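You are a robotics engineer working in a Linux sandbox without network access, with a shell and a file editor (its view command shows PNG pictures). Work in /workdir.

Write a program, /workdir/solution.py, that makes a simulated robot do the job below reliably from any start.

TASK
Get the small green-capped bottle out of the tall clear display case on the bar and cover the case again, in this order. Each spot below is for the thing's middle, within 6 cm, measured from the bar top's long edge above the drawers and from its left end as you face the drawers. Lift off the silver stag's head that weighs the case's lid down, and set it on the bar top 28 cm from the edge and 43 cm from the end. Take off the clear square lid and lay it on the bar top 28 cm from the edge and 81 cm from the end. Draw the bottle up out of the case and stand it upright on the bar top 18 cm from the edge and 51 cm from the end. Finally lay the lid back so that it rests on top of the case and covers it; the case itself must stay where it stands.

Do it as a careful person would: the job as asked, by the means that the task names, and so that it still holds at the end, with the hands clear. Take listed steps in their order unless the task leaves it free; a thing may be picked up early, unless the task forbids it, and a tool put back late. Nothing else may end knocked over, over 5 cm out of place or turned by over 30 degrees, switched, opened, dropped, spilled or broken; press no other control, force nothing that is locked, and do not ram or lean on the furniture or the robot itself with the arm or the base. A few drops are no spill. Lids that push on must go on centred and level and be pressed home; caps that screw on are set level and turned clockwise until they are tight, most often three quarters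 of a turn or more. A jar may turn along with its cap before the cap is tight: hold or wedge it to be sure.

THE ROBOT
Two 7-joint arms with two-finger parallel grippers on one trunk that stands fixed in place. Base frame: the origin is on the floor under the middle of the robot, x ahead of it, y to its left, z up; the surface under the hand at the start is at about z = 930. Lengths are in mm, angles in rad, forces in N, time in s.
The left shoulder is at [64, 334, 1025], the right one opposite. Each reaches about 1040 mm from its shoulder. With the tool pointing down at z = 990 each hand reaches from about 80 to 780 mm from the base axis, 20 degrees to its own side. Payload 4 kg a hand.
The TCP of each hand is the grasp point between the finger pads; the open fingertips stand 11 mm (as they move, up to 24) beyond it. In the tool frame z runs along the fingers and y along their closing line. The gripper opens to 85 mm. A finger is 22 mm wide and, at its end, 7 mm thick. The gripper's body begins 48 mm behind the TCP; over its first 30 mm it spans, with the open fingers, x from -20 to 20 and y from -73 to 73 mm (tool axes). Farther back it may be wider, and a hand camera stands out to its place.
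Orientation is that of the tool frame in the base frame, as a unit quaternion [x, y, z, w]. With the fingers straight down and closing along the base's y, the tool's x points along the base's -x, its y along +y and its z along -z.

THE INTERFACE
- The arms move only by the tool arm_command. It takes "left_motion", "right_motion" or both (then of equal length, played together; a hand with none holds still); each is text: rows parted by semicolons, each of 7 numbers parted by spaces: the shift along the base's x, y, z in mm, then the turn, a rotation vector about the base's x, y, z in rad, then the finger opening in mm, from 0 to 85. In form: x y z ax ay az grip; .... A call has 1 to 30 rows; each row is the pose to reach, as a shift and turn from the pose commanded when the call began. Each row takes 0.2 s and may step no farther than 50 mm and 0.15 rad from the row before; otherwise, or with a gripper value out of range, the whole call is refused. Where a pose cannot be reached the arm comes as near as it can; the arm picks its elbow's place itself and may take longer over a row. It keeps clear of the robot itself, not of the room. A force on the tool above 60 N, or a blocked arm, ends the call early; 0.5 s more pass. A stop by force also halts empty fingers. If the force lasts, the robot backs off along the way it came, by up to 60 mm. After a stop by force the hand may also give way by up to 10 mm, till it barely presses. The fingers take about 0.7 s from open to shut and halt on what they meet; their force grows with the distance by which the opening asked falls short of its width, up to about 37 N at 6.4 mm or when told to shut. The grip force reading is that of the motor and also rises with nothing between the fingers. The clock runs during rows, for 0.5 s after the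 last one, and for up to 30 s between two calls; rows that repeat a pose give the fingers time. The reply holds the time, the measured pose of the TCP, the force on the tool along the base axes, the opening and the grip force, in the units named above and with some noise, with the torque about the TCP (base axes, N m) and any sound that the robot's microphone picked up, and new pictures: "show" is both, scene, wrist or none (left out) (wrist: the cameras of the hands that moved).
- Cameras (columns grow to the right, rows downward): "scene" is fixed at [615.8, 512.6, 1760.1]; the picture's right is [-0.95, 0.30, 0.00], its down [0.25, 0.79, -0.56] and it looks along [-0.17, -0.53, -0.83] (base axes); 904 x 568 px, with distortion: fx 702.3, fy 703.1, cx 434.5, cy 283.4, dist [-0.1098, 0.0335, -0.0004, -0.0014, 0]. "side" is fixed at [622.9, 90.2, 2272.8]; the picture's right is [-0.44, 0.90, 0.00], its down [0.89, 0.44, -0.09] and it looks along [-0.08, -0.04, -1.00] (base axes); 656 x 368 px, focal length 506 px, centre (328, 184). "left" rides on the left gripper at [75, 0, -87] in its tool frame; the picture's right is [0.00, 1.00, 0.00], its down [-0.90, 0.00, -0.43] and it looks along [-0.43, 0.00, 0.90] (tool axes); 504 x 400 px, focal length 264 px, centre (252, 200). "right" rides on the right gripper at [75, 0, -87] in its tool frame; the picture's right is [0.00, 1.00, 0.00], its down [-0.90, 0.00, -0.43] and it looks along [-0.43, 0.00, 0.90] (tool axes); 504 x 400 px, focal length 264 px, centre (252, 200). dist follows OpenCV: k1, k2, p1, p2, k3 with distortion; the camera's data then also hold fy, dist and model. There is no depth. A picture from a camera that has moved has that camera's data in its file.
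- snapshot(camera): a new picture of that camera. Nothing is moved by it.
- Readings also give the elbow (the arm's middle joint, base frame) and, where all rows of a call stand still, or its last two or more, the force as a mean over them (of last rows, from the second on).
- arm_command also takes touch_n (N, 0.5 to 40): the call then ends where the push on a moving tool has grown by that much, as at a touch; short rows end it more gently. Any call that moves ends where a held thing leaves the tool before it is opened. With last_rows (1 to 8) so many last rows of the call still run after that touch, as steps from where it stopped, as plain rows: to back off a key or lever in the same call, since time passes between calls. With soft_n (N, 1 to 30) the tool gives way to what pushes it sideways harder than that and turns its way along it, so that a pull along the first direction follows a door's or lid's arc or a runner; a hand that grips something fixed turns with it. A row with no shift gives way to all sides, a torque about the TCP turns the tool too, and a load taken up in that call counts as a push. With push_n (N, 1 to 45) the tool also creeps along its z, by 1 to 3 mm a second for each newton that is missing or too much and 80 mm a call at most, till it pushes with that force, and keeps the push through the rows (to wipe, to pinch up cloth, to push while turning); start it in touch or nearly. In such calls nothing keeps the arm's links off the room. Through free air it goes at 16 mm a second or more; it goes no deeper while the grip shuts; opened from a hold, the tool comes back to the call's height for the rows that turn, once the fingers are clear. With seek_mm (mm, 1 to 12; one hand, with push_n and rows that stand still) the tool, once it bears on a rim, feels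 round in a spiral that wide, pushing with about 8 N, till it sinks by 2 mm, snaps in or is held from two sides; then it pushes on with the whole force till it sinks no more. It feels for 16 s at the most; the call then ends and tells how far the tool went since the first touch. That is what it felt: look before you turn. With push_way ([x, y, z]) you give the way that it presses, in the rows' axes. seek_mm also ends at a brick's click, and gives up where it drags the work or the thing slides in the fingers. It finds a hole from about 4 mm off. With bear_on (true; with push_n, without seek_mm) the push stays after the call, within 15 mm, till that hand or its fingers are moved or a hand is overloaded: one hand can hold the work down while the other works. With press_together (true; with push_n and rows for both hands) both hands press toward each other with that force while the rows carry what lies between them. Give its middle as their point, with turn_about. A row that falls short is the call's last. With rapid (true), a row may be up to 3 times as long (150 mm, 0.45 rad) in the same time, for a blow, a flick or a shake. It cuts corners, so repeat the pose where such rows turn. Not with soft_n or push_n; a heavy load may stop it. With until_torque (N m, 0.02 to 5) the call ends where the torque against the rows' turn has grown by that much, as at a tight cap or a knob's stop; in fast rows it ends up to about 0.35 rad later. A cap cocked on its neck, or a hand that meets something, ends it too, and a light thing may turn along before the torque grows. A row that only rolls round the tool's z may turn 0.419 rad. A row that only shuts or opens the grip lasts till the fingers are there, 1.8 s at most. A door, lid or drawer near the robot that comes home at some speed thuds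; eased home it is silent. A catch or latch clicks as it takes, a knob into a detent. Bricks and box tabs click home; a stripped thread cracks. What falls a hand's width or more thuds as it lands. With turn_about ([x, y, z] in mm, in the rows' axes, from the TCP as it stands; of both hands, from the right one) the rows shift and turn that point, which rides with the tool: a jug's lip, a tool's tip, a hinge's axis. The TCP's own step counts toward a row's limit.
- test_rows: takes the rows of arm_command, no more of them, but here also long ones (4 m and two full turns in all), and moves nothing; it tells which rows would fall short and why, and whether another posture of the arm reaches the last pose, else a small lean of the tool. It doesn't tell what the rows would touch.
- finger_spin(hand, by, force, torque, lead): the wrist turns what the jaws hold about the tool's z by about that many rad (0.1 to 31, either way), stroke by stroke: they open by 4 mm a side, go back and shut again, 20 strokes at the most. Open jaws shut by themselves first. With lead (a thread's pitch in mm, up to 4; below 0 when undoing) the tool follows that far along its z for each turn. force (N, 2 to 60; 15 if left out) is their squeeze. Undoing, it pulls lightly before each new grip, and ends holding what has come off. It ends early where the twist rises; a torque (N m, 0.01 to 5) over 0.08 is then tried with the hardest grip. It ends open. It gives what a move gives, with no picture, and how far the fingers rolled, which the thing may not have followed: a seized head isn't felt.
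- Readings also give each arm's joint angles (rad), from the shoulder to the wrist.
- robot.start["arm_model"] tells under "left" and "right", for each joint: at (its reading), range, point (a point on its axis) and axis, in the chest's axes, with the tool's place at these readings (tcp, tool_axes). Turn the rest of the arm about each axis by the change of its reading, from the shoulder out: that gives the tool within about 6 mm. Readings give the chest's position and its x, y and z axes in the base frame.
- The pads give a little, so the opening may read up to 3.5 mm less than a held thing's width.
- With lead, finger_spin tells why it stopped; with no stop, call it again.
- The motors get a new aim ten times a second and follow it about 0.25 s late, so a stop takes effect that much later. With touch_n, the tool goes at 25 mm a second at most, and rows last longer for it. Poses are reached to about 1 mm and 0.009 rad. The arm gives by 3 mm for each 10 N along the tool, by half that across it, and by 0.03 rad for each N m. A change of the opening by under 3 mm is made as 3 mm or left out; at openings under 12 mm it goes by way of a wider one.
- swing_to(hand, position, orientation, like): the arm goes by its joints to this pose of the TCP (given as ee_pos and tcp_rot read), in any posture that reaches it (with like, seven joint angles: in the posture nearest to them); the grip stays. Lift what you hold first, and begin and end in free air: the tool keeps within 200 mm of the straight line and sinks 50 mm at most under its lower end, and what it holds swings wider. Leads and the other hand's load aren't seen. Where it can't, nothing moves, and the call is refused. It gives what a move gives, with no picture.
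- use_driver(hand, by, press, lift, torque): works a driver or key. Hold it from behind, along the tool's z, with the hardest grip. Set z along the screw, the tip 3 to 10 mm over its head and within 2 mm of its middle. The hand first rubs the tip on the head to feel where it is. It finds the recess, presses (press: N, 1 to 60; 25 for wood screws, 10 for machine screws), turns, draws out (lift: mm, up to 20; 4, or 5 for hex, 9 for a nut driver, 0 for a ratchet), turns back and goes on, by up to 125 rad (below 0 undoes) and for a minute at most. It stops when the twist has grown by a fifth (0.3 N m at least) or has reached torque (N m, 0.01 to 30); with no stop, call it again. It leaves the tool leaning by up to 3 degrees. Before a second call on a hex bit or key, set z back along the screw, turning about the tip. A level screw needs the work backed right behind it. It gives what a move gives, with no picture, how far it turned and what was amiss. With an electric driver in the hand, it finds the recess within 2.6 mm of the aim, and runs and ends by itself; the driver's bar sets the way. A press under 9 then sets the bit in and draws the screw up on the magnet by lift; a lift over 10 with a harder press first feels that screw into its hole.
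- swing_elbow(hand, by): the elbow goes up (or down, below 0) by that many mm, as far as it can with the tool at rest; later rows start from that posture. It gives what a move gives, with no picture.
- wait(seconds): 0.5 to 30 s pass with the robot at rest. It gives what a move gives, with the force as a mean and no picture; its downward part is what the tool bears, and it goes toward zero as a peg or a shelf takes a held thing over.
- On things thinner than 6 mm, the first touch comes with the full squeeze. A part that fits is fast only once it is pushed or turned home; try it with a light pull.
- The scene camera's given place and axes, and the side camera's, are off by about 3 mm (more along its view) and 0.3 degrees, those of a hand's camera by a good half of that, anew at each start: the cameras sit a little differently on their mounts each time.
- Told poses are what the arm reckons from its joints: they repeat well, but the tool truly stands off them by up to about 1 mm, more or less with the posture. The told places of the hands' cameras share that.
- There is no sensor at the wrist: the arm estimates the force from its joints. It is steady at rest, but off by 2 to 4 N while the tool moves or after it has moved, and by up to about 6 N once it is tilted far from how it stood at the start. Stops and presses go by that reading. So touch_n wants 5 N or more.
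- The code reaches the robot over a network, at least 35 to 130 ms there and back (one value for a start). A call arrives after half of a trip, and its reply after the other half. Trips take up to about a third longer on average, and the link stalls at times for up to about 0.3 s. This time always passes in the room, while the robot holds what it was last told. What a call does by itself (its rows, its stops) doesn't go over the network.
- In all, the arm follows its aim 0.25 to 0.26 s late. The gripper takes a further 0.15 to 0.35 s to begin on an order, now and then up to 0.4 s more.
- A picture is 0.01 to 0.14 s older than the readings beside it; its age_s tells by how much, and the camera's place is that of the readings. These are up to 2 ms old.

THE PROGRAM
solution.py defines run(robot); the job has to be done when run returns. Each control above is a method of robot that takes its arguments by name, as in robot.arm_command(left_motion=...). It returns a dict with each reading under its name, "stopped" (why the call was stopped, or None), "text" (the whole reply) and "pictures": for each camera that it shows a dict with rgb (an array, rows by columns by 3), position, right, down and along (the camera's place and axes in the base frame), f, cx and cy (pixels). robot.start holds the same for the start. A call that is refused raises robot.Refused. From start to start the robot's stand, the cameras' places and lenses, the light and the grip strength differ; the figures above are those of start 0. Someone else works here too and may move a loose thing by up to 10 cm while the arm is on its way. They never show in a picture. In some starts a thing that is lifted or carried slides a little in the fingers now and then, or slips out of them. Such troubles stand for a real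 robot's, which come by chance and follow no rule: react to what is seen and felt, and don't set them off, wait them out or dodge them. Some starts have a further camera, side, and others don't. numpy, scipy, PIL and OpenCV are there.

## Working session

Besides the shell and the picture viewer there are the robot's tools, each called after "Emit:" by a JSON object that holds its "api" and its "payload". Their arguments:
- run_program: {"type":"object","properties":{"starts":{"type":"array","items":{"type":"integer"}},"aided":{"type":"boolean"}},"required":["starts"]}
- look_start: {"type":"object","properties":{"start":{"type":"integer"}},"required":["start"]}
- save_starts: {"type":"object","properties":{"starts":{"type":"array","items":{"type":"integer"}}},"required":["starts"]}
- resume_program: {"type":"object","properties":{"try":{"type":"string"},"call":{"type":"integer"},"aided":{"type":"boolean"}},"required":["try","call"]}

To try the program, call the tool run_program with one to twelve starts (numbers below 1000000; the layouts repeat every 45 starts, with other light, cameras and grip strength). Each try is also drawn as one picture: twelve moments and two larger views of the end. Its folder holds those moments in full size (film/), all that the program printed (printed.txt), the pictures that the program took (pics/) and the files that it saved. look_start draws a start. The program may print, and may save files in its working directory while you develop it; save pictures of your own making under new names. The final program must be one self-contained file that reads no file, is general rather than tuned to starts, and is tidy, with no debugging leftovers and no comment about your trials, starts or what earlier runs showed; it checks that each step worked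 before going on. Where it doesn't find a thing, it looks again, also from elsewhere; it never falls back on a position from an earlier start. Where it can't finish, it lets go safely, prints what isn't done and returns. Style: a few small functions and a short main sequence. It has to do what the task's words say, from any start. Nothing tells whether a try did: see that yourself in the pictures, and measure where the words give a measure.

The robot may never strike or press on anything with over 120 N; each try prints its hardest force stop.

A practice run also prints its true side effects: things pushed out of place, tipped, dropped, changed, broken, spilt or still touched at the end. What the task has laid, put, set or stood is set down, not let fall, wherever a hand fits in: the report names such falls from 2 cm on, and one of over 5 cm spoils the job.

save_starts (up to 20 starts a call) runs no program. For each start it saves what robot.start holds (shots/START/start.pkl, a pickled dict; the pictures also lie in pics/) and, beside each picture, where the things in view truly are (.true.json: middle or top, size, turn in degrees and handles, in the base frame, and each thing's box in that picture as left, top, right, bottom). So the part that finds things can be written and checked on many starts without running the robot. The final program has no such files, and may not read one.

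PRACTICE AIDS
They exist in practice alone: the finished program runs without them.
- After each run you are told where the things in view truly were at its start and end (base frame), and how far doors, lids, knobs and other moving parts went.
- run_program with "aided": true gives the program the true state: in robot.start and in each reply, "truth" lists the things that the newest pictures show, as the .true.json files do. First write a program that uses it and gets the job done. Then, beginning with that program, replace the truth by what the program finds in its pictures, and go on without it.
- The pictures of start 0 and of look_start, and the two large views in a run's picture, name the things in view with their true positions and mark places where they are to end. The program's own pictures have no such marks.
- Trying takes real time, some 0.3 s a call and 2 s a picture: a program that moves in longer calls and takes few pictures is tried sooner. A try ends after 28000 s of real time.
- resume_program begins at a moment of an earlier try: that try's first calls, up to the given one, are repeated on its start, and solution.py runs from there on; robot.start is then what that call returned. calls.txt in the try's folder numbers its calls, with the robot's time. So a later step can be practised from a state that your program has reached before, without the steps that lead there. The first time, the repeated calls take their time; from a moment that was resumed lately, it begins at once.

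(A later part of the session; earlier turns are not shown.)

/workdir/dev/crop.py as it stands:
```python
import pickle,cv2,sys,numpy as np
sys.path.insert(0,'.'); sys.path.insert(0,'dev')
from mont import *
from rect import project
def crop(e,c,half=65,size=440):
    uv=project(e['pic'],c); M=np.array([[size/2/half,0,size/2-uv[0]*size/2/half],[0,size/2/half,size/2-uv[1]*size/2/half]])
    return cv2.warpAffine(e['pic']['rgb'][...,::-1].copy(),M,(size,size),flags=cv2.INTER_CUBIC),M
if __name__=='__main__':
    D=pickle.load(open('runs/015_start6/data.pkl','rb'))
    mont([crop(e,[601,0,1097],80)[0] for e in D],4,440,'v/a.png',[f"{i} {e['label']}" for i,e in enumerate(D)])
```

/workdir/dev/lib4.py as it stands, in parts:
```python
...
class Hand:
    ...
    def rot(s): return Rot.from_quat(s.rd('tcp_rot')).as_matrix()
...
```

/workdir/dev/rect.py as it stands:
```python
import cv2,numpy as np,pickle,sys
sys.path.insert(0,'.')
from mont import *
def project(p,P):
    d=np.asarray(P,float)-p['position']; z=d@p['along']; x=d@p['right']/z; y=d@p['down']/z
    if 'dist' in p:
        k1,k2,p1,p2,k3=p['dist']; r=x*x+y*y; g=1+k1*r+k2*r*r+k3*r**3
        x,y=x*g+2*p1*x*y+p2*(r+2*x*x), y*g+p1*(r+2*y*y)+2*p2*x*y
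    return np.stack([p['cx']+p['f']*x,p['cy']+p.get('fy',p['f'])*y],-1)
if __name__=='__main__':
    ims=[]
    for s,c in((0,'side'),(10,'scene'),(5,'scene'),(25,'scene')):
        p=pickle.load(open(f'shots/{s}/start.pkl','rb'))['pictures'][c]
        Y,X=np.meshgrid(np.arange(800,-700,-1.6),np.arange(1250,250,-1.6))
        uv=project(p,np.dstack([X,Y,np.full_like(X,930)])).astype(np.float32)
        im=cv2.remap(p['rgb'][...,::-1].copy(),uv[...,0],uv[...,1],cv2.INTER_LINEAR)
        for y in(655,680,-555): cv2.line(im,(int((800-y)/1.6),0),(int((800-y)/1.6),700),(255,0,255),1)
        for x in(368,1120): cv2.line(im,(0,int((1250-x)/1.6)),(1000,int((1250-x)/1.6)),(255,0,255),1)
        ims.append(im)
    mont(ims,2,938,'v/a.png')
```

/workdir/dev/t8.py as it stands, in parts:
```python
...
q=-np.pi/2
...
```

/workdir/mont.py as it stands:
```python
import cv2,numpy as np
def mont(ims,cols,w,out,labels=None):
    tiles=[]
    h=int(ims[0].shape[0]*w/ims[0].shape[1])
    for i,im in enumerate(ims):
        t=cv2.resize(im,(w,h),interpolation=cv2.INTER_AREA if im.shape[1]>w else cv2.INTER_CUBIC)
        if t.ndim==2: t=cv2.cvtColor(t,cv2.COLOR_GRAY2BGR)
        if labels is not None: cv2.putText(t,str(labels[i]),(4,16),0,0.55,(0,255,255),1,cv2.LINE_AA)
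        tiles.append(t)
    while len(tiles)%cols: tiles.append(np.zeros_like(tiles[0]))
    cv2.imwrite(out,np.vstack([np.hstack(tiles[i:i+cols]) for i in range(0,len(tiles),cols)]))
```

View /workdir/v/a.png

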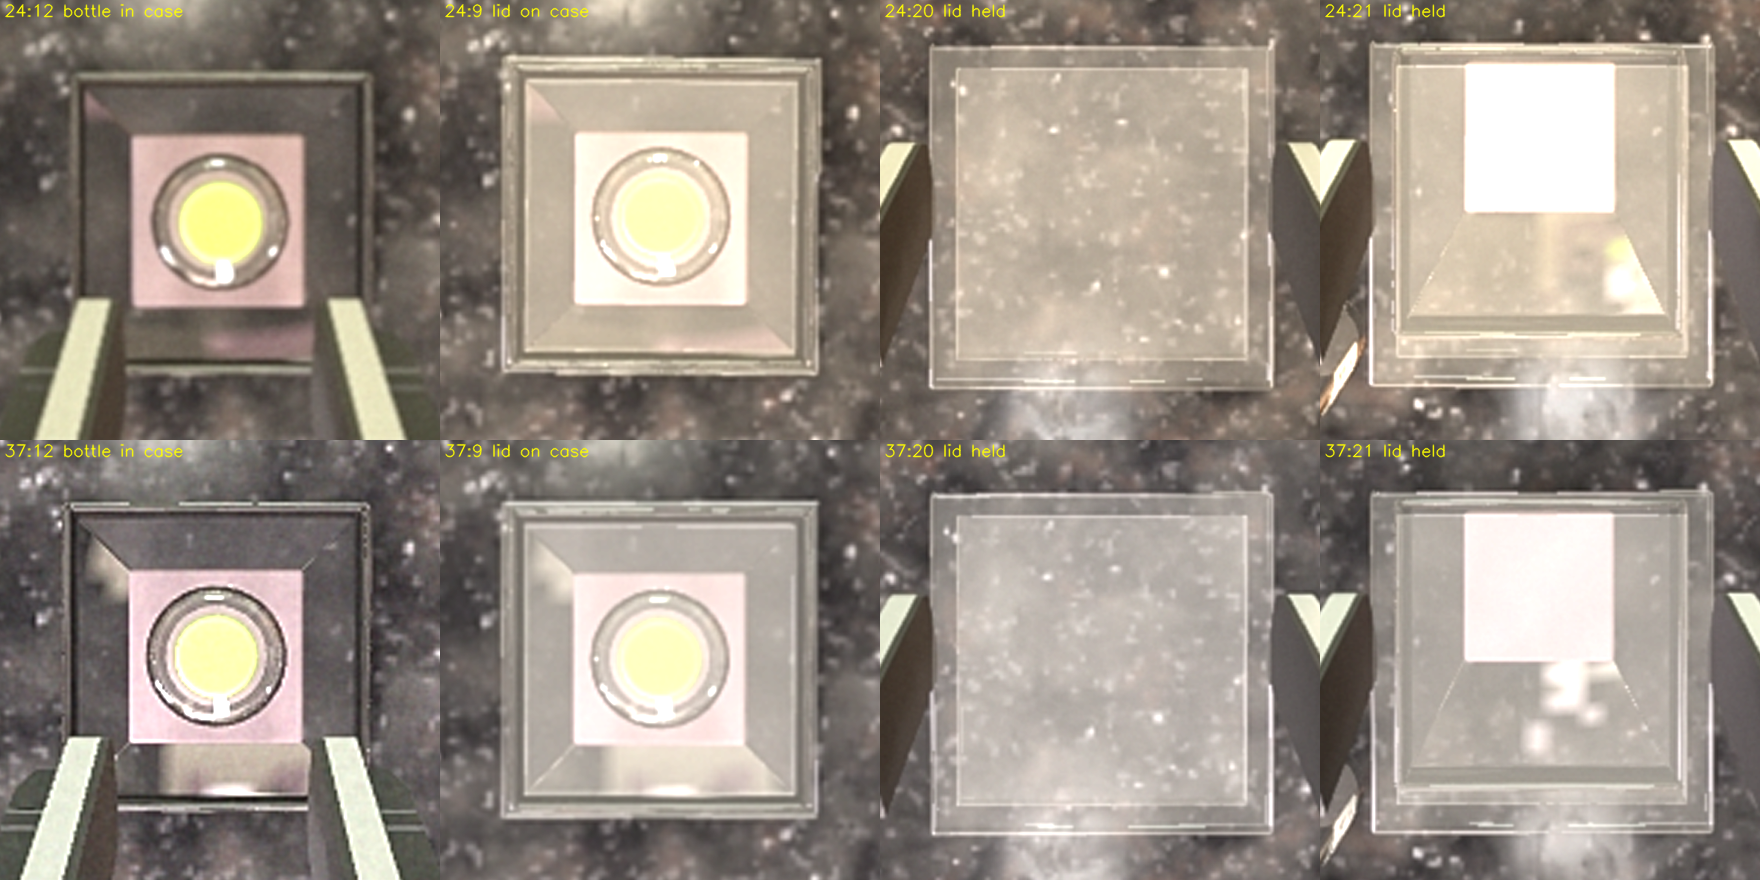

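```bash
cd /workdir && cat > dev/prof.py <<'E'
import pickle,cv2,sys,glob,numpy as np
sys.path.insert(0,'.');sys.path.insert(0,'dev')
from rect import project
np.set_printoptions(precision=0,suppress=True,linewidth=220)
def prof(e,c,z,rs):
    g=e['pic']['rgb'].mean(2).astype(np.float32); out=[]
    t=np.linspace(-10,28,40)
    for n in ((1,0),(-1,0),(0,1),(0,-1)):
        n=np.array(n); T=np.array([abs(n[1]),abs(n[0])]); tt=t if n[1] else np.linspace(-12,12,40)
        P=c+rs[:,None,None]*n+tt[None,:,None]*T
        uv=project(e['pic'],np.dstack([P,np.full(P.shape[:2],z)])).astype(np.float32)
        out.append(cv2.remap(g,uv[...,0],uv[...,1],cv2.INTER_LINEAR).mean(1))
    return np.array(out)
rs=np.arange(28,41,0.5)
print(rs*10)
for s in (24,37,12):
    D=pickle.load(open(f'runs/017_start{s}/data.pkl','rb'))
    for i,z in ((12,1070),(12,958),(18,936)):
        c=np.array(D[i]['truth']['display case lid' if i==18 else 'clear display case']['centre'][:2])
        p=prof(D[i],c,z,rs); print(s,D[i]['label'],z); print(p[[0,1]] if s!=24 else p)
E
python3 dev/prof.py
```

```text
[280. 285. 290. 295. 300. 305. 310. 315. 320. 325. 330. 335. 340. 345. 350. 355. 360. 365. 370. 375. 380. 385. 390. 395. 400. 405.]
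24 bottle in case 1070
[[61. 61. 61. 61. 62. 60. 55. 48. 48. 56. 69. 85. 97. 92. 77. 62. 60. 61. 61. 61. 62. 62. 62. 63. 63. 64.]
 [79. 81. 81. 81. 80. 79. 78. 77. 72. 59. 44. 34. 56. 80. 99. 97. 85. 70. 55. 51. 50. 51. 51. 50. 49. 48.]
 [59. 59. 60. 60. 60. 60. 58. 53. 41. 38. 44. 58. 66. 67. 65. 60. 56. 53. 53. 53. 53. 54. 55. 56. 56. 57.]
 [56. 54. 54. 53. 54. 54. 54. 51. 42. 36. 35. 44. 57. 64. 67. 63. 52. 44. 40. 42. 45. 46. 46. 47. 48. 48.]]
24 bottle in case 958
[[130. 131. 132. 131. 129. 124. 115. 104.  90.  76.  68.  59.  56.  55.  55.  56.  56.  56.  55.  55.  55.  55.  55.  56.  56.  56.]
 [125. 127. 129. 128. 128. 130. 131. 130. 129. 118. 103.  89.  76.  64.  62.  60.  60.  61.  61.  61.  61.  61.  62.  62.  62.  64.]
 [135. 135. 135. 136. 136. 136. 136. 131. 124. 111.  94.  77.  64.  53.  53.  54.  54.  55.  55.  56.  56.  56.  57.  57.  58.  58.]
 [133. 134. 134. 133. 133. 129. 123. 115. 101.  87.  75.  64.  60.  58.  57.  57.  58.  58.  58.  58.  58.  58.  58.  57.  57.  56.]]
24 lid on bar 936
[[101. 101. 101. 101. 100. 103. 115. 133. 123.  99.  89.  88.  90.  91.  91.  91.  94. 107. 124.  93.  60.  49.  53.  54.  55.  55.]
 [105. 106. 105. 109. 116. 123. 101.  95.  96.  98.  99.  98.  99. 109. 130. 129.  94.  70.  65.  67.  67.  67.  67.  68.  70.  71.]
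 [106. 107. 107. 107. 109. 113. 113.  96.  94.  94.  95.  96.  96.  97.  98. 100. 102. 103.  80.  64.  61.  63.  63.  64.  64.  65.]
 [102. 102. 102. 101. 105. 116. 136. 103.  88.  86.  88.  88.  88.  89.  98. 112.  98.  69.  51.  47.  48.  47.  47.  47.  47.  48.]]
37 bottle in case 1070
[[ 68.  68.  68.  67.  66.  66.  66.  65.  66.  68.  62.  52.  43.  39.  77.  86.  83. 120.  86.  64.  66.  67.  67.  68.  69.  69.]
 [112. 114. 120. 126. 131. 139. 139. 113.  42.  26.  39.  71. 108. 109.  95.  71.  53.  50.  52.  53.  54.  54.  52.  51.  51.  52.]]
37 bottle in case 958
[[144. 146. 146. 144. 144. 144. 144. 147. 149. 137. 126. 104.  80.  68.  66.  65.  66.  67.  66.  66.  66.  66.  66.  66.  66.  66.]
 [145. 144. 144. 145. 146. 149. 153. 150. 138. 128. 129. 130. 130. 129. 128. 128. 127. 126. 126. 125. 125. 124. 124. 124. 123. 122.]]
37 lid on bar 936
[[103. 103. 103. 102. 108. 122. 145. 112.  92.  87.  90.  91.  91.  91.  93. 101. 118.  88.  58.  47.  50.  51.  52.  52.  53.  54.]
 [110. 110. 110. 110. 110. 117. 126. 121. 101.  98. 100. 101. 101. 100. 104. 124. 139. 132.  84.  69.  66.  68.  68.  67.  68.  69.]]
12 bottle in case 1070
[[64. 64. 64. 64. 64. 65. 65. 63. 56. 50. 48. 63. 79. 91. 98. 79. 64. 56. 57. 58. 59. 60. 60. 61. 61. 62.]
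 [71. 73. 74. 74. 74. 74. 77. 79. 77. 53. 42. 46. 66. 80. 90. 93. 71. 57. 51. 53. 54. 54. 53. 51. 50. 51.]]
12 bottle in case 958
[[129. 128. 128. 129. 129. 127. 123. 112. 101.  86.  71.  64.  58.  56.  57.  57.  57.  58.  58.  59.  59.  59.  59.  59.  60.  60.]
 [139. 138. 138. 138. 138. 141. 145. 145. 143. 130. 104.  80.  64.  49.  50.  52.  53.  53.  53.  54.  54.  54.  54.  54.  54.  54.]]
12 lid on bar 936
[[104. 104. 104. 104. 107. 115. 109.  93.  89.  90.  91.  91.  92.  91.  96. 114. 125. 109.  68.  52.  49.  52.  53.  54.  54.  55.]
 [111. 111. 111. 110. 111. 116. 129. 117. 102.  98. 101. 103. 103. 104. 106. 119. 122. 106.  77.  68.  70.  71.  71.  71.  70.  71.]]
```

```bash
cd /workdir && cat > dev/vision.py <<'E'
import cv2
import numpy as np
from scipy.spatial.transform import Rotation as Rot

TOP = 930.0
UP = np.array([0.0, 0.0, 1.0])


def project(pic, points):
    """Pixel columns and rows of base-frame points."""
    axes = np.float32([pic['right'], pic['down'], pic['along']])
    x, y, z = np.moveaxis((points - np.float32(pic['position'])) @ axes.T, -1, 0)
    x, y = x / z, y / z
    if 'dist' in pic:
        k1, k2, p1, p2, k3 = pic['dist']
        r = x * x + y * y
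        gain = 1 + r * (k1 + r * (k2 + r * k3))
        x, y = x * gain + 2 * p1 * x * y + p2 * (r + 2 * x * x), y * gain + 2 * p2 * x * y + p1 * (r + 2 * y * y)
    return np.float32(pic['cx'] + pic['f'] * x), np.float32(pic['cy'] + pic.get('fy', pic['f']) * y)


def polygon(half, z, sides=4, each=12, sign=1):
    """Outline of a level regular polygon: rows of point, outward normal, sign of the contrast."""
    turn = np.repeat(np.arange(sides) * 2 * np.pi / sides, each)
    along = np.tile(np.linspace(-0.9, 0.9, each), sides) * half * np.tan(np.pi / sides) * (each > 1)
    c, s, one = np.cos(turn), np.sin(turn), np.ones(len(turn))
    return np.c_[half * c - along * s, half * s + along * c, z * one, c, s, 0 * one, sign * one]


def silhouette(rods, rot=Rot.identity()):
    """Outline, from above, of rods given as (end, end, radius, radius, sign)."""
    rows = []
    for a, b, ra, rb, sign in rods:
        a, b = rot.apply([a, b])
        side = np.cross(b - a, UP)
        length = np.linalg.norm(side)
        for t in np.arange(1.5, length, 3.5) / length:
            for n in (side / length, -side / length):
                rows.append(np.r_[a + t * (b - a) + (ra + t * (rb - ra)) * n, n, sign])
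    return np.array(rows)


def contrast(pic, image, outline, poses, gap):
    """How well the picture shows the outline at each pose (x, y, z, yaw): 0 not at all, 1 fully."""
    c, s = np.cos(poses[:, 3:]), np.sin(poses[:, 3:])
    values = []
    for side in (-gap, gap):
        x, y, z = np.float32(outline[:, :3] + side * outline[:, 3:6]).T
        points = np.dstack([c * x - s * y + poses[:, :1], s * x + c * y + poses[:, 1:2], z + poses[:, 2:3]])
        values.append(cv2.remap(image, *project(pic, points), cv2.INTER_LINEAR, borderValue=np.nan))
    step = np.nan_to_num(np.tanh(values[0] - values[1]))
    return np.where(outline[:, 6] == 0, 2 * step * step - 0.5, step * outline[:, 6]).mean(1)


def grid(*axes):
    return np.float32(np.stack(np.meshgrid(*axes), -1).reshape(-1, len(axes)))


def match(pic, image, outline, guess, reach, swing, step=3.0):
    """The best pose within reach (mm) and swing (rad) of the guess, and its score."""
    scale = pic['f'] / (pic['position'][2] - guess[2])
    radius = np.hypot(outline[:, 0], outline[:, 1]).max()
    xy = np.arange(-reach, reach + 0.1, step)
    yaws = np.linspace(-swing, swing, 1 + 2 * int(np.ceil(swing * radius / step / 1.5)))
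    poses = np.float32(guess) + grid(xy, xy, [0], yaws)
    near = grid([-1, 0, 1], [-1, 0, 1], [0], [-1 / radius, 0, 1 / radius] if swing else [0])
    for keep in (30, 10, 5, 3, 1, 1, 1, 1):
        gap = max(0.8 * step, 1.2 / scale)
        soft = cv2.GaussianBlur(image, (0, 0), 0.45 * gap * scale)
        scores = np.concatenate([contrast(pic, soft, outline, part, gap) for part in np.array_split(poses, len(poses) // 2000 + 1)])
        best = poses[np.argsort(-scores)[:keep]]
        step *= 0.6
        poses = (best[:, None] + step * near).reshape(-1, 4)
    return best[0].astype(float), float(scores.max())


def bright(rgb):
    return 4 * np.log(np.float32(rgb).mean(2) + 10)


def green(rgb):
    r, g, b = np.moveaxis(np.log(np.float32(rgb) + 10), -1, 0)
    return 8 * (g - np.maximum(r, b)) + 3 * (g - b)


def mirrored(rods):
    return rods + [((-a[0], *a[1:]), (-b[0], *b[1:]), *rest) for a, b, *rest in rods]


STAG_RODS = [((0, 10, 8.7), (0, 35, 8), 7.8, 6.9, 0), ((0, -10, 10), (0, -29, 10.5), 6.5, 4.3, 1),
             ((0, -9, 10), (0, 9, 9.5), 9.0, 9.0, 1)] + mirrored([
    ((10, 3, 6), (25, 9, 3), 3.0, 2.2, 1),
    ((11.5, 6, 29), (19.5, 12, 35.5), 1.9, 1.8, 1), ((19.5, 12, 35.5), (29, 17, 43), 1.8, 1.6, 1),
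    ((11.5, -3, 29), (19.5, -8, 35.5), 1.9, 1.8, 1), ((19.5, -8, 35.5), (29, -12.6, 43), 1.8, 1.6, 1)])
E
cat > dev/ev1.py <<'E'
import pickle,glob,sys,time
sys.path.insert(0,'dev')
from vision import *
np.set_printoptions(precision=2,suppress=True,linewidth=200)
def wrap(a,p=np.pi/2): return (a+p/2)%p-p/2
res={}
def add(k,run,pose,score,t,per,dt): res.setdefault(k,[]).append((run,np.r_[pose[:2]-t['centre'][:2],np.degrees(wrap(pose[3]-np.radians(t['yaw']),per)),score,dt]))
LID=polygon(37,6); PL=polygon(32.7,28); CAP=polygon(10.3,0,24,1); STAG=silhouette(STAG_RODS)
print(len(STAG))
for run in sorted(glob.glob('runs/01[17]_*')):
    for e in pickle.load(open(run+'/data.pkl','rb')):
        pic=e['pic']; T=e['truth']; lb=e['label']; B=bright(pic['rgb'])
        def go(k,n,outl,z,reach,swing,per,img=B):
            if n not in T or T[n]['tilt']>5: return
            g=np.r_[np.array(T[n]['centre'][:2])+np.random.uniform(-1,1,2)*reach/2,z,0]; t0=time.time()
            p,s=match(pic,img,outl,g,reach,swing); add(k,run,p,s,T[n],per,time.time()-t0)
        if lb=='lid on bar': go(lb,'display case lid',LID,930,60,np.pi/4,np.pi/2)
        if lb=='lid on case': go(lb,'display case lid',LID,1067,40,np.pi/4,np.pi/2); go('plinth under lid','clear display case',PL,930,40,np.pi/4,np.pi/2)
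        if lb=='bottle in case': go(lb,'green-capped bottle',CAP,1054.5,40,0,1e-9,green(pic['rgb']))
        if lb=='bottle on bar': go(lb,'green-capped bottle',CAP,1026.5,40,0,1e-9,green(pic['rgb']))
        if lb=='stag far': go(lb,'stag head pourer',STAG,1073,30,np.pi,2*np.pi)
        if lb=='stag down': go(lb,'stag head pourer',STAG,930,30,np.pi,2*np.pi)
for k,v in res.items():
    A=np.array([x[1] for x in v]); print(k,len(A),'med',np.median(A,0),'sd',A.std(0),'min',A.min(0),'max',A.max(0))
    for r,a in v:
        if np.abs(a[:3]-np.median(A,0)[:3]).max()>4: print('     ',r,a)
E
python3 dev/ev1.py
```

```text
102
stag far 14 med [-0.24  0.49 -3.18  0.34  0.13] sd [7.39 4.48 3.92 0.03 0.01] min [-26.61  -6.36  -4.92   0.29   0.12] max [ 5.79 14.14  6.3   0.39  0.16]
      runs/011_start12 [ 4.58 -5.83  6.3   0.35  0.13]
      runs/011_start18 [2.39 1.3  3.55 0.34 0.12]
      runs/017_start18 [-26.61  14.14   4.91   0.29   0.13]
      runs/017_start37 [ 5.79 -6.36  5.71  0.31  0.12]
lid on case 28 med [0.8  0.37 0.01 0.93 0.04] sd [0.88 0.85 0.37 0.08 0.  ] min [-0.3  -0.93 -0.57  0.55  0.04] max [3.44 2.48 1.04 0.97 0.06]
plinth under lid 28 med [0.84 0.69 0.06 0.86 0.04] sd [8.37 8.2  0.32 0.09 0.  ] min [-28.91 -28.34  -1.18   0.53   0.03] max [33.34 32.61  0.3   0.92  0.04]
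      runs/011_start18 [ 33.34 -28.34  -1.18   0.54   0.03]
      runs/011_start18 [-28.91  32.61  -0.77   0.53   0.04]
lid on bar 44 med [0.73 0.49 0.06 0.94 0.09] sd [0.72 1.   0.33 0.11 0.  ] min [-0.99 -0.86 -0.93  0.51  0.08] max [2.68 3.14 0.48 0.98 0.1 ]
bottle in case 22 med [ 0.41  0.64 -0.    0.98  0.01] sd [1.08 1.15 0.   0.04 0.  ] min [-0.9  -1.27 -0.    0.82  0.  ] max [2.89 3.23 0.   0.99 0.01]
bottle on bar 14 med [ 0.95  0.43 -0.    0.91  0.01] sd [2.91 2.91 0.   0.16 0.  ] min [ -0.31 -10.27  -0.     0.42   0.  ] max [11.59  1.89  0.    0.95  0.01]
      runs/011_start18 [ 11.59 -10.27  -0.     0.42   0.01]
stag down 18 med [0.82 0.24 0.46 0.69 0.12] sd [1.24 0.73 0.56 0.06 0.01] min [-0.54 -1.3  -0.58  0.59  0.11] max [3.53 0.95 1.8  0.78 0.15]
```

```bash
cd /workdir && cat > dev/ov.py <<'E'
import pickle,glob,sys
sys.path.insert(0,'dev'); sys.path.insert(0,'.')
from vision import *
from mont import mont
from crop import crop
def overlay(e,outline,pose,half=60,size=440,lift=15):
    c,s=np.cos(pose[3]),np.sin(pose[3]); P=outline[:,:3]@np.array([[c,s,0],[-s,c,0],[0,0,1]])+pose[:3]
    im,M=crop(e,np.array(pose[:3])+[0,0,lift],half,size); u,v=project(e['pic'],P)
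    for a,b,sg in zip(u,v,outline[:,6]): cv2.circle(im,(int(round(a*M[0,0]+M[0,2])),int(round(b*M[0,0]+M[1,2]))),1,(0,0,255) if sg>0 else (255,255,0),-1)
    return im
if __name__=='__main__':
    STAG=silhouette(STAG_RODS); ims=[];lab=[]
    for run in ('017_start18','017_start37','017_start24','017_start12'):
        D=pickle.load(open(f'runs/{run}/data.pkl','rb'))
        for i,z in ((3,1073),(4,1073),(8,930)):
            e=D[i]; t=e['truth']['stag head pourer']; g=np.r_[t['centre'][:2],z,np.radians(t['yaw'])]+[-1,1,0,0]
            p,s=match(e['pic'],bright(e['pic']['rgb']),STAG,g,3,0.05)
            ims.append(overlay(e,STAG,p,75 if i==4 else 60)); lab.append(f"{run} {e['label']} {s:.2f}")
    mont(ims,4,440,'v/a.png',lab)
E
python3 dev/ov.py
```

```text
(no output)
```

View /workdir/v/a.png

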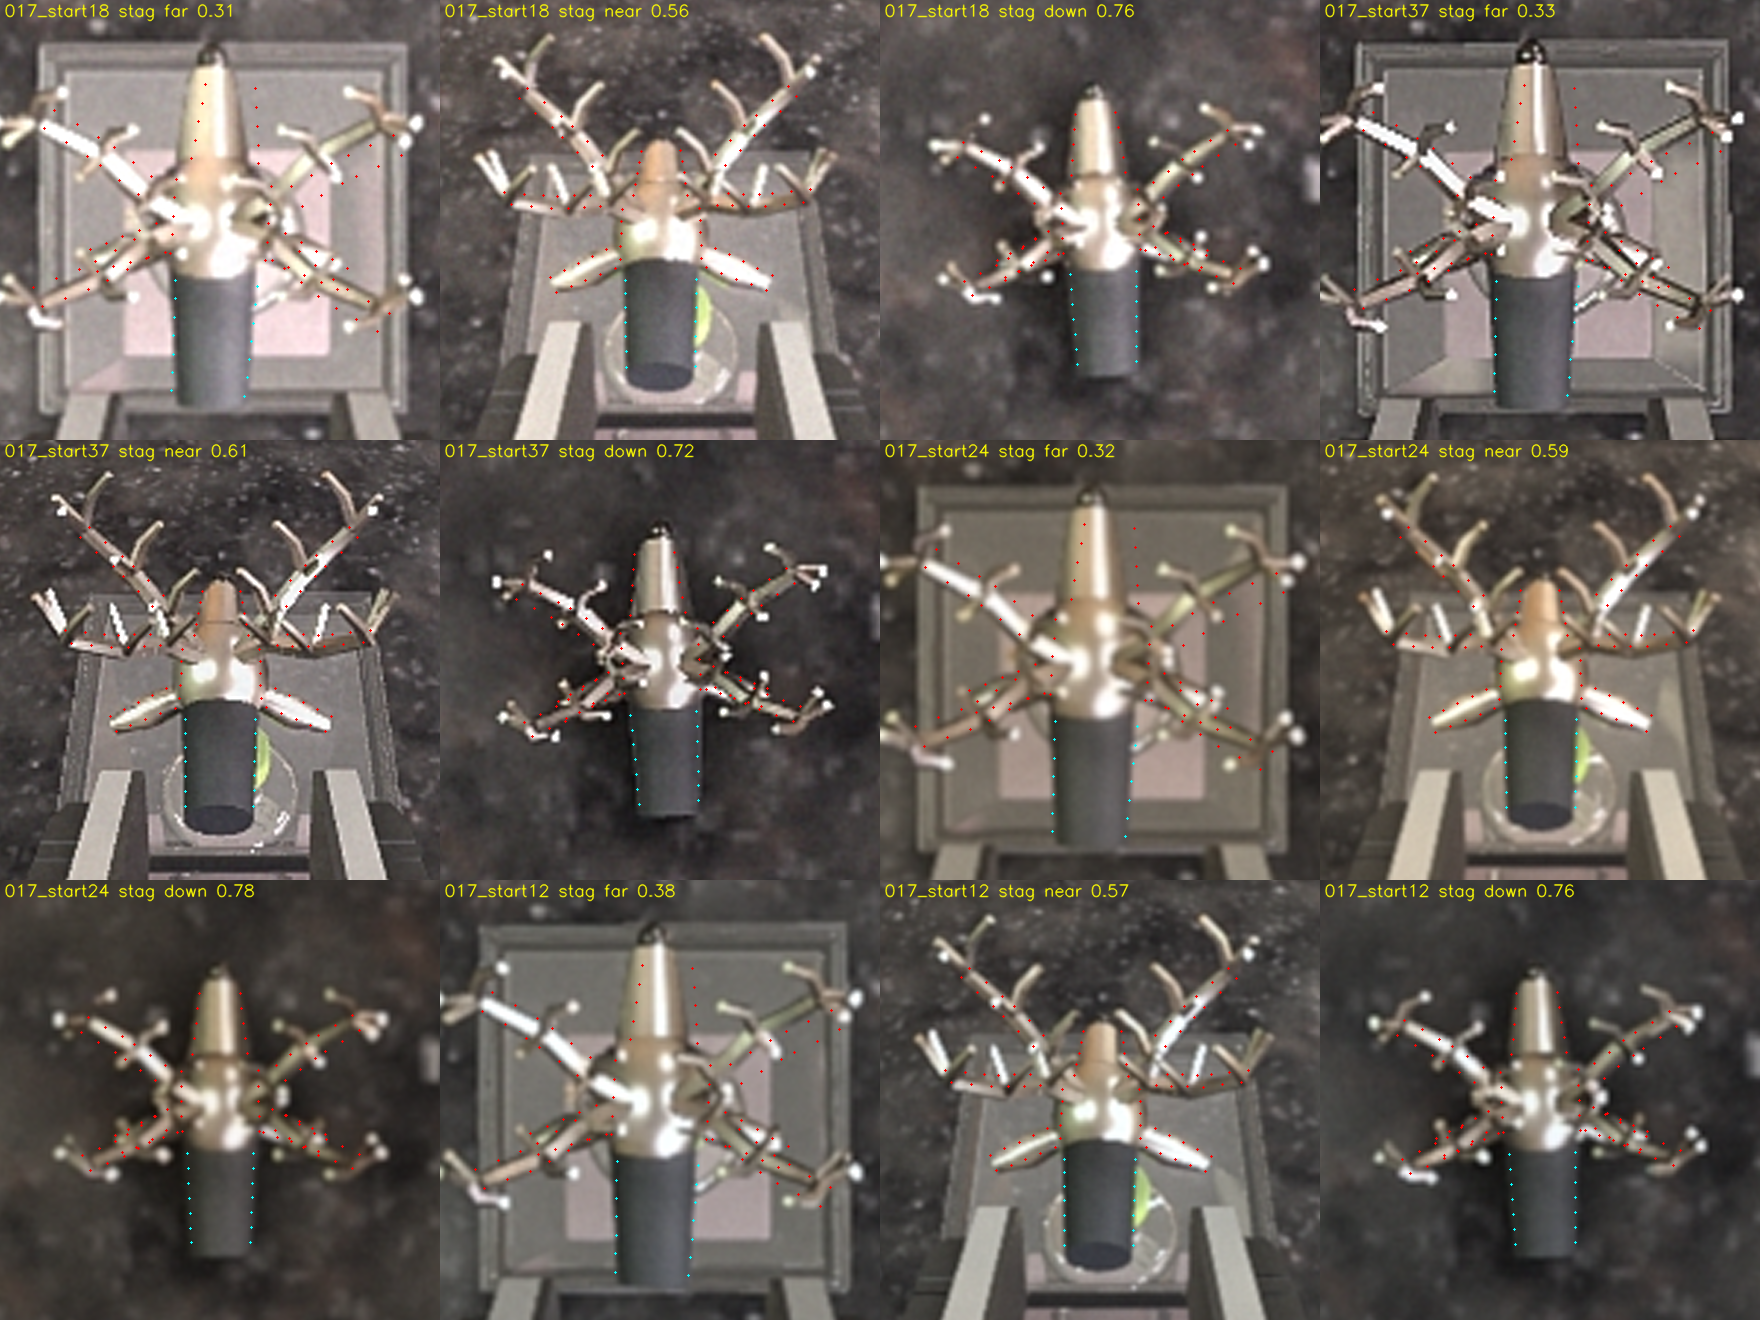

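```bash
cd /workdir && cat > dev/fitstag.py <<'E'
import pickle,glob,sys,time
sys.path.insert(0,'dev'); sys.path.insert(0,'.')
from vision import *
from mont import mont
from crop import crop
np.set_printoptions(precision=1,suppress=True,linewidth=200)
N=dict(s0=(0,9.5,8.7),s1=(0,35,8),n0=(0,-10,10),n1=(0,-28,10.5),h0=(0,-7,10),h1=(0,6,9.5),e0=(10,3,6),e1=(24,9,3),
 rb=(5.5,2,20),rk=(11.5,6.5,29),r1=(19.5,12,35.5),r2=(29,17,43),ra=(32.5,15.7,52),rt=(24.5,20,55),rm=(13,15,47),
 fb=(5.5,0,20),fk=(11.5,-3,29),f1=(19.5,-8,35.5),f2=(29,-12.6,43),fa=(32.4,-10.5,53),ft=(25,-15,56),fm=(14,-11,47))
N={k:np.array(v,float) for k,v in N.items()}
RAD=dict(s0=7.8,s1=6.9,n0=6.5,n1=4.3,h0=8.8,h1=9.0,e0=3.0,e1=2.2)
RODS=[('s0','s1',0),('n0','n1',1),('h0','h1',1),('e0','e1',1)]+[(p+a,p+b,1) for p in 'rf' for a,b in('bk','k1','12','2a','2t','1m')]
V=[]
for run in ['runs/015_start6']+sorted(glob.glob('runs/017_*')):
    for i,e in enumerate(pickle.load(open(run+'/data.pkl','rb'))):
        t=e['truth'].get('stag head pourer')
        if not t or t['tilt']>3: continue
        if e['label'] in('stag near','stag down') or (e['label'].startswith('view') and e['label'].split()[2]!='25' and i<15) or (e['label'] in('lid on case','bottle in case','bottle on bar') and t['centre'][2]<1000):
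            u,v=project(e['pic'],np.array([t['centre']]))
            if not(40<u[0]<460 and 40<v[0]<250): continue
            V.append(dict(e=e,B=cv2.GaussianBlur(bright(e['pic']['rgb']),(0,0),0.7),pose=np.r_[t['centre'][0]-1,t['centre'][1]+1,1073 if t['centre'][2]>1000 else 930,np.radians(t['yaw'])]))
print(len(V))
def rodscore(v,rods,gap):
    p=v['pose']; R=Rot.from_euler('z',p[3]).as_matrix(); A=[];Bq=[];ra=[];rb=[];sg=[]
    for a,b,s in rods:
        for m in ((1,-1) if N[a][0] else (1,)):
            A.append(N[a]*[m,1,1]);Bq.append(N[b]*[m,1,1]);ra.append(RAD.get(a,1.7));rb.append(RAD.get(b,1.7));sg.append(s)
    A=np.array(A)@R.T+p[:3];Bq=np.array(Bq)@R.T+p[:3]; t=np.linspace(.12,.95,6)[:,None,None]
    n=np.cross(Bq-A,A-v['e']['pic']['position']); n/=np.linalg.norm(n,axis=1)[:,None]
    P=A+t*(Bq-A); r=np.array(ra)[:,None]+t*(np.array(rb)-np.array(ra))[:,None]
    f=lambda d:cv2.remap(v['B'],*project(v['e']['pic'],np.concatenate([P+(r+d)*n,P-(r+d)*n])),cv2.INTER_LINEAR)
    s=np.tanh((f(-gap)-f(gap))/2); return np.where(np.array(sg)==0,np.abs(s),s).mean()
def climb(x,idx,f,steps):
    best=f()
    for st in steps:
        for _ in range(6):
            moved=False
            for i,sc in idx:
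                for d in(st*sc,-st*sc):
                    x[i]+=d; s=f()
                    if s>best: best=s; moved=True; break
                    x[i]-=d
            if not moved: break
    return best
for it,gap in enumerate((2,1.5,1.2,1.2)):
    sc=[climb(v['pose'],[(0,1),(1,1),(2,.5),(3,.02)][:2 if it==0 else 4],lambda:rodscore(v,RODS,gap),(1,.4)) for v in V]
    print(it,np.mean(sc))
    for k in N:
        if k[0] in 'sh' or k in('n0','e0'): continue
        rods=[r for r in RODS if k in r[:2]]
        climb(N[k],[(2,1)] if k=='n1' else [(0,1),(1,1),(2,1)],lambda:np.mean([rodscore(v,rods,gap) for v in V]),(1,.4))
for k in N: print(k,N[k],end='; ')
pickle.dump((N,RODS),open('dev/stagmodel.pkl','wb'))
ims=[]
for v in V[:13:2]+V[14:20:2]+V[21:23]:
    p=v['pose']; R=Rot.from_euler('z',p[3]).as_matrix(); e=v['e']; im,M=crop(e,p[:3]+[0,0,25],75 if p[2]>1000 else 50)
    for a,b,s in RODS:
        for m in(1,-1):
            u,w=project(e['pic'],np.array([N[a],N[b]])*[m,1,1]@R.T+p[:3]); q=(np.c_[u,w]*M[0,0]+M[:,2]).round().astype(int)
            cv2.line(im,tuple(q[0]),tuple(q[1]),(0,0,255),1)
    ims.append(im)
mont(ims,4,400,'v/a.png')
print(np.array([v['pose']-np.r_[v['e']['truth']['stag head pourer']['centre'],0] for v in V]).mean(0))
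E
time python3 dev/fitstag.py
```

```text
76
0 0.320567
1 0.49817553
2 0.5046882
3 0.5118089
s0 [0.  9.5 8.7]; s1 [ 0. 35.  8.]; n0 [  0. -10.  10.]; n1 [  0.  -28.    8.1]; h0 [ 0. -7. 10.]; h1 [0.  6.  9.5]; e0 [10.  3.  6.]; e1 [19.   7.6  3.4]; rb [12.5  7.2 28.6]; rk [13.9  8.5 29.4]; r1 [19.3 12.4 35.3]; r2 [27.6 17.  43. ]; ra [29.5 13.3 48.6]; rt [25.5 18.  48. ]; rm [11.8 15.  43.6]; fb [ 1.5  2.6 22.8]; fk [12.9 -3.  30. ]; f1 [18.1 -8.2 35.5]; f2 [ 24.8 -11.2  39. ]; fa [ 30.8 -10.5  51. ]; ft [ 28.8 -15.   54.4]; fm [ 11.4 -11.   43.6]; [  0.4   0.5 -25.4   0. ]
real	0m14.506s
user	0m14.521s
sys	0m0.180s
```

View /workdir/v/a.png

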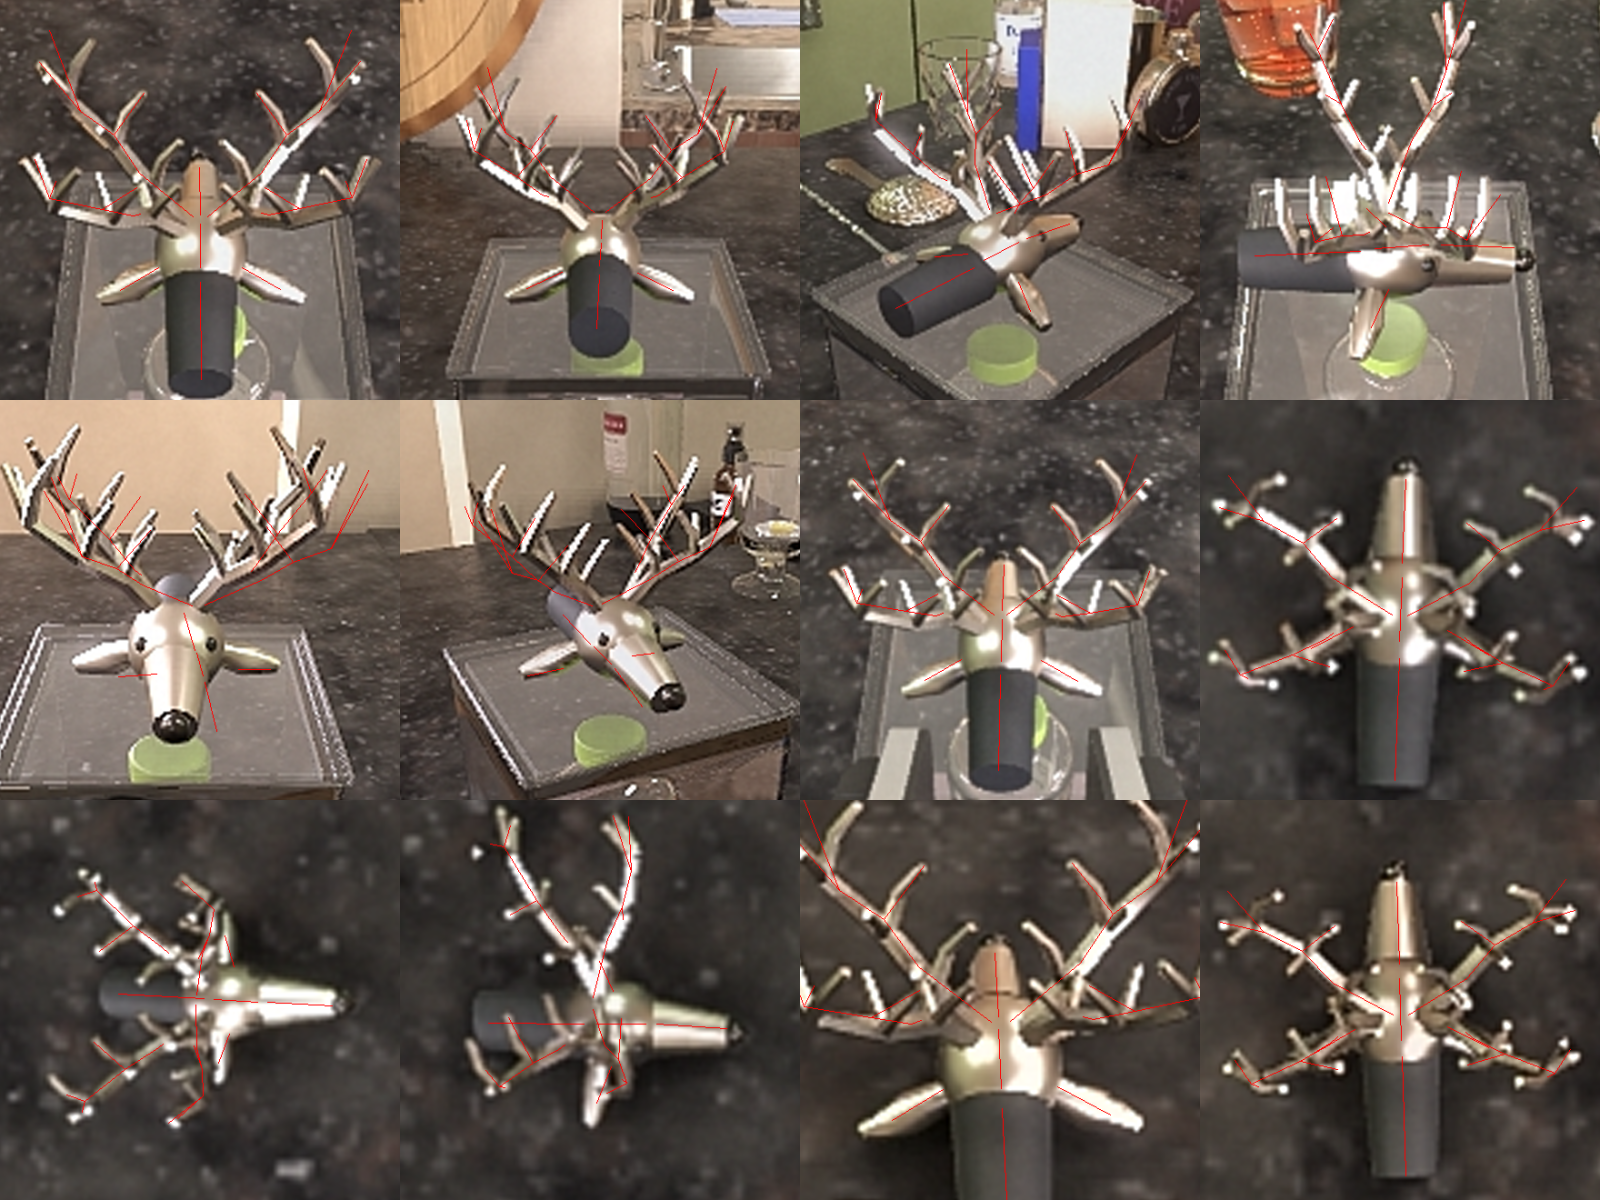

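```bash
cd /workdir && python3 - <<'E'
import pickle,cv2,sys,glob,numpy as np
sys.path.insert(0,'.');sys.path.insert(0,'dev')
from mont import *
from rect import project
from scipy.spatial.transform import Rotation as Rot
np.set_printoptions(precision=2,suppress=True,linewidth=160)
S=[pickle.load(open(f'shots/{s}/start.pkl','rb')) for s in range(45)]
for k in('left_ee_pos','right_ee_pos','left_tcp_rot','right_tcp_rot','left_joint angles','right_joint angles'):
    A=np.array([s[k] for s in S]); print(k,A.min(0),A.max(0))
m=S[0]['arm_model']['left']; print(np.array(m['range']).T); print(np.array(m['point']),m['tcp'])
def spheres(w):
    tip=np.sqrt(57.15**2 - (37.6 - (85 - w) / 2)**2) - 31.5
    s=[(x,g*(w/2+3.5),z,3.5) for x in(-7.5,7.5) for g in(-1,1) for z in tip-3.5-np.arange(0,32,7)]
    s+=[(0,g*y,z,r) for g in(-1,1) for y,z,r in((w/2+12,tip-42,13),(0.27*w+34,-50,17),(25,-70,22))]
    s+=[(0,0,z,45) for z in range(-120,-320,-40)]+[(75,0,-100,25)]
    return np.array(s)
ims=[]
for s in (0,5,10,25,3,7):
    st=S[s]; p=st['pictures']['scene']; im=cv2.resize(p['rgb'][...,::-1],None,fx=2,fy=2,interpolation=cv2.INTER_CUBIC)
    for h in('left','right'):
        R=Rot.from_quat(st[h+'_tcp_rot']); sp=spheres(85); P=R.apply(sp[:,:3])+st[h+'_ee_pos']; uv=project(p,P)*2; z=(P-p['position'])@p['along']
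        for (u,v),r,d in zip(uv,sp[:,3],z): cv2.circle(im,(int(u),int(v)),int(r*2*p['f']/d),(0,0,255),1)
    u,v=(project(p,np.array(st['right_ee_pos'])+[0,0,80])*2).astype(int)
    im=cv2.copyMakeBorder(im,400,400,400,400,0)[max(v+150,0):v+650,max(u+150,0):u+650]
    if im.shape[:2]==(500,500): ims.append(im)
mont(ims,3,500,'v/a.png')
E
grep -rh "commanded pose" runs/013_start6/printed.txt | head -2
```

```text
left_ee_pos [ 311.2   93.7 1213.3] [ 364.1  211.5 1249.5]
right_ee_pos [ 324.8 -190.2 1213.1] [ 368.3  -79.3 1251.4]
left_tcp_rot [-0.  1. -0. -0.] [0. 1. 0. 0.]
right_tcp_rot [-0.  1. -0. -0.] [0. 1. 0. 0.]
left_joint angles [ 0.37 -0.07 -0.23  0.96 -0.01  1.82  2.48] [1.12 0.23 0.62 1.34 0.04 1.96 2.68]
right_joint angles [ 0.42 -0.02 -0.24  1.01 -0.    1.82  2.44] [0.68 0.23 0.19 1.34 0.04 1.95 2.65]
[[-3.05 -2.2  -3.05  0.03 -3.05 -2.04 -3.05]
 [ 3.05  2.2   3.05  2.53  3.05  2.04  3.05]]
[[  60.   330.  -128.4]
 [  63.6  334.     0. ]
 [  63.8  342.4  210.3]
 [  56.9  340.3  420.7]
 [ 228.7  247.3  493.5]
 [ 317.4  202.8  530.5]
 [ 317.5  202.8  363. ]] [317.7, 203.0, 221.0]
go l t=10.6 pos [ 605.    62.5 1057.4] err 32.9 f [ 1.4 -1.   2. ] w 85.2 gf 0.0 stopped in row 2 (left hand): the arm was blocked; the commanded pose 
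```

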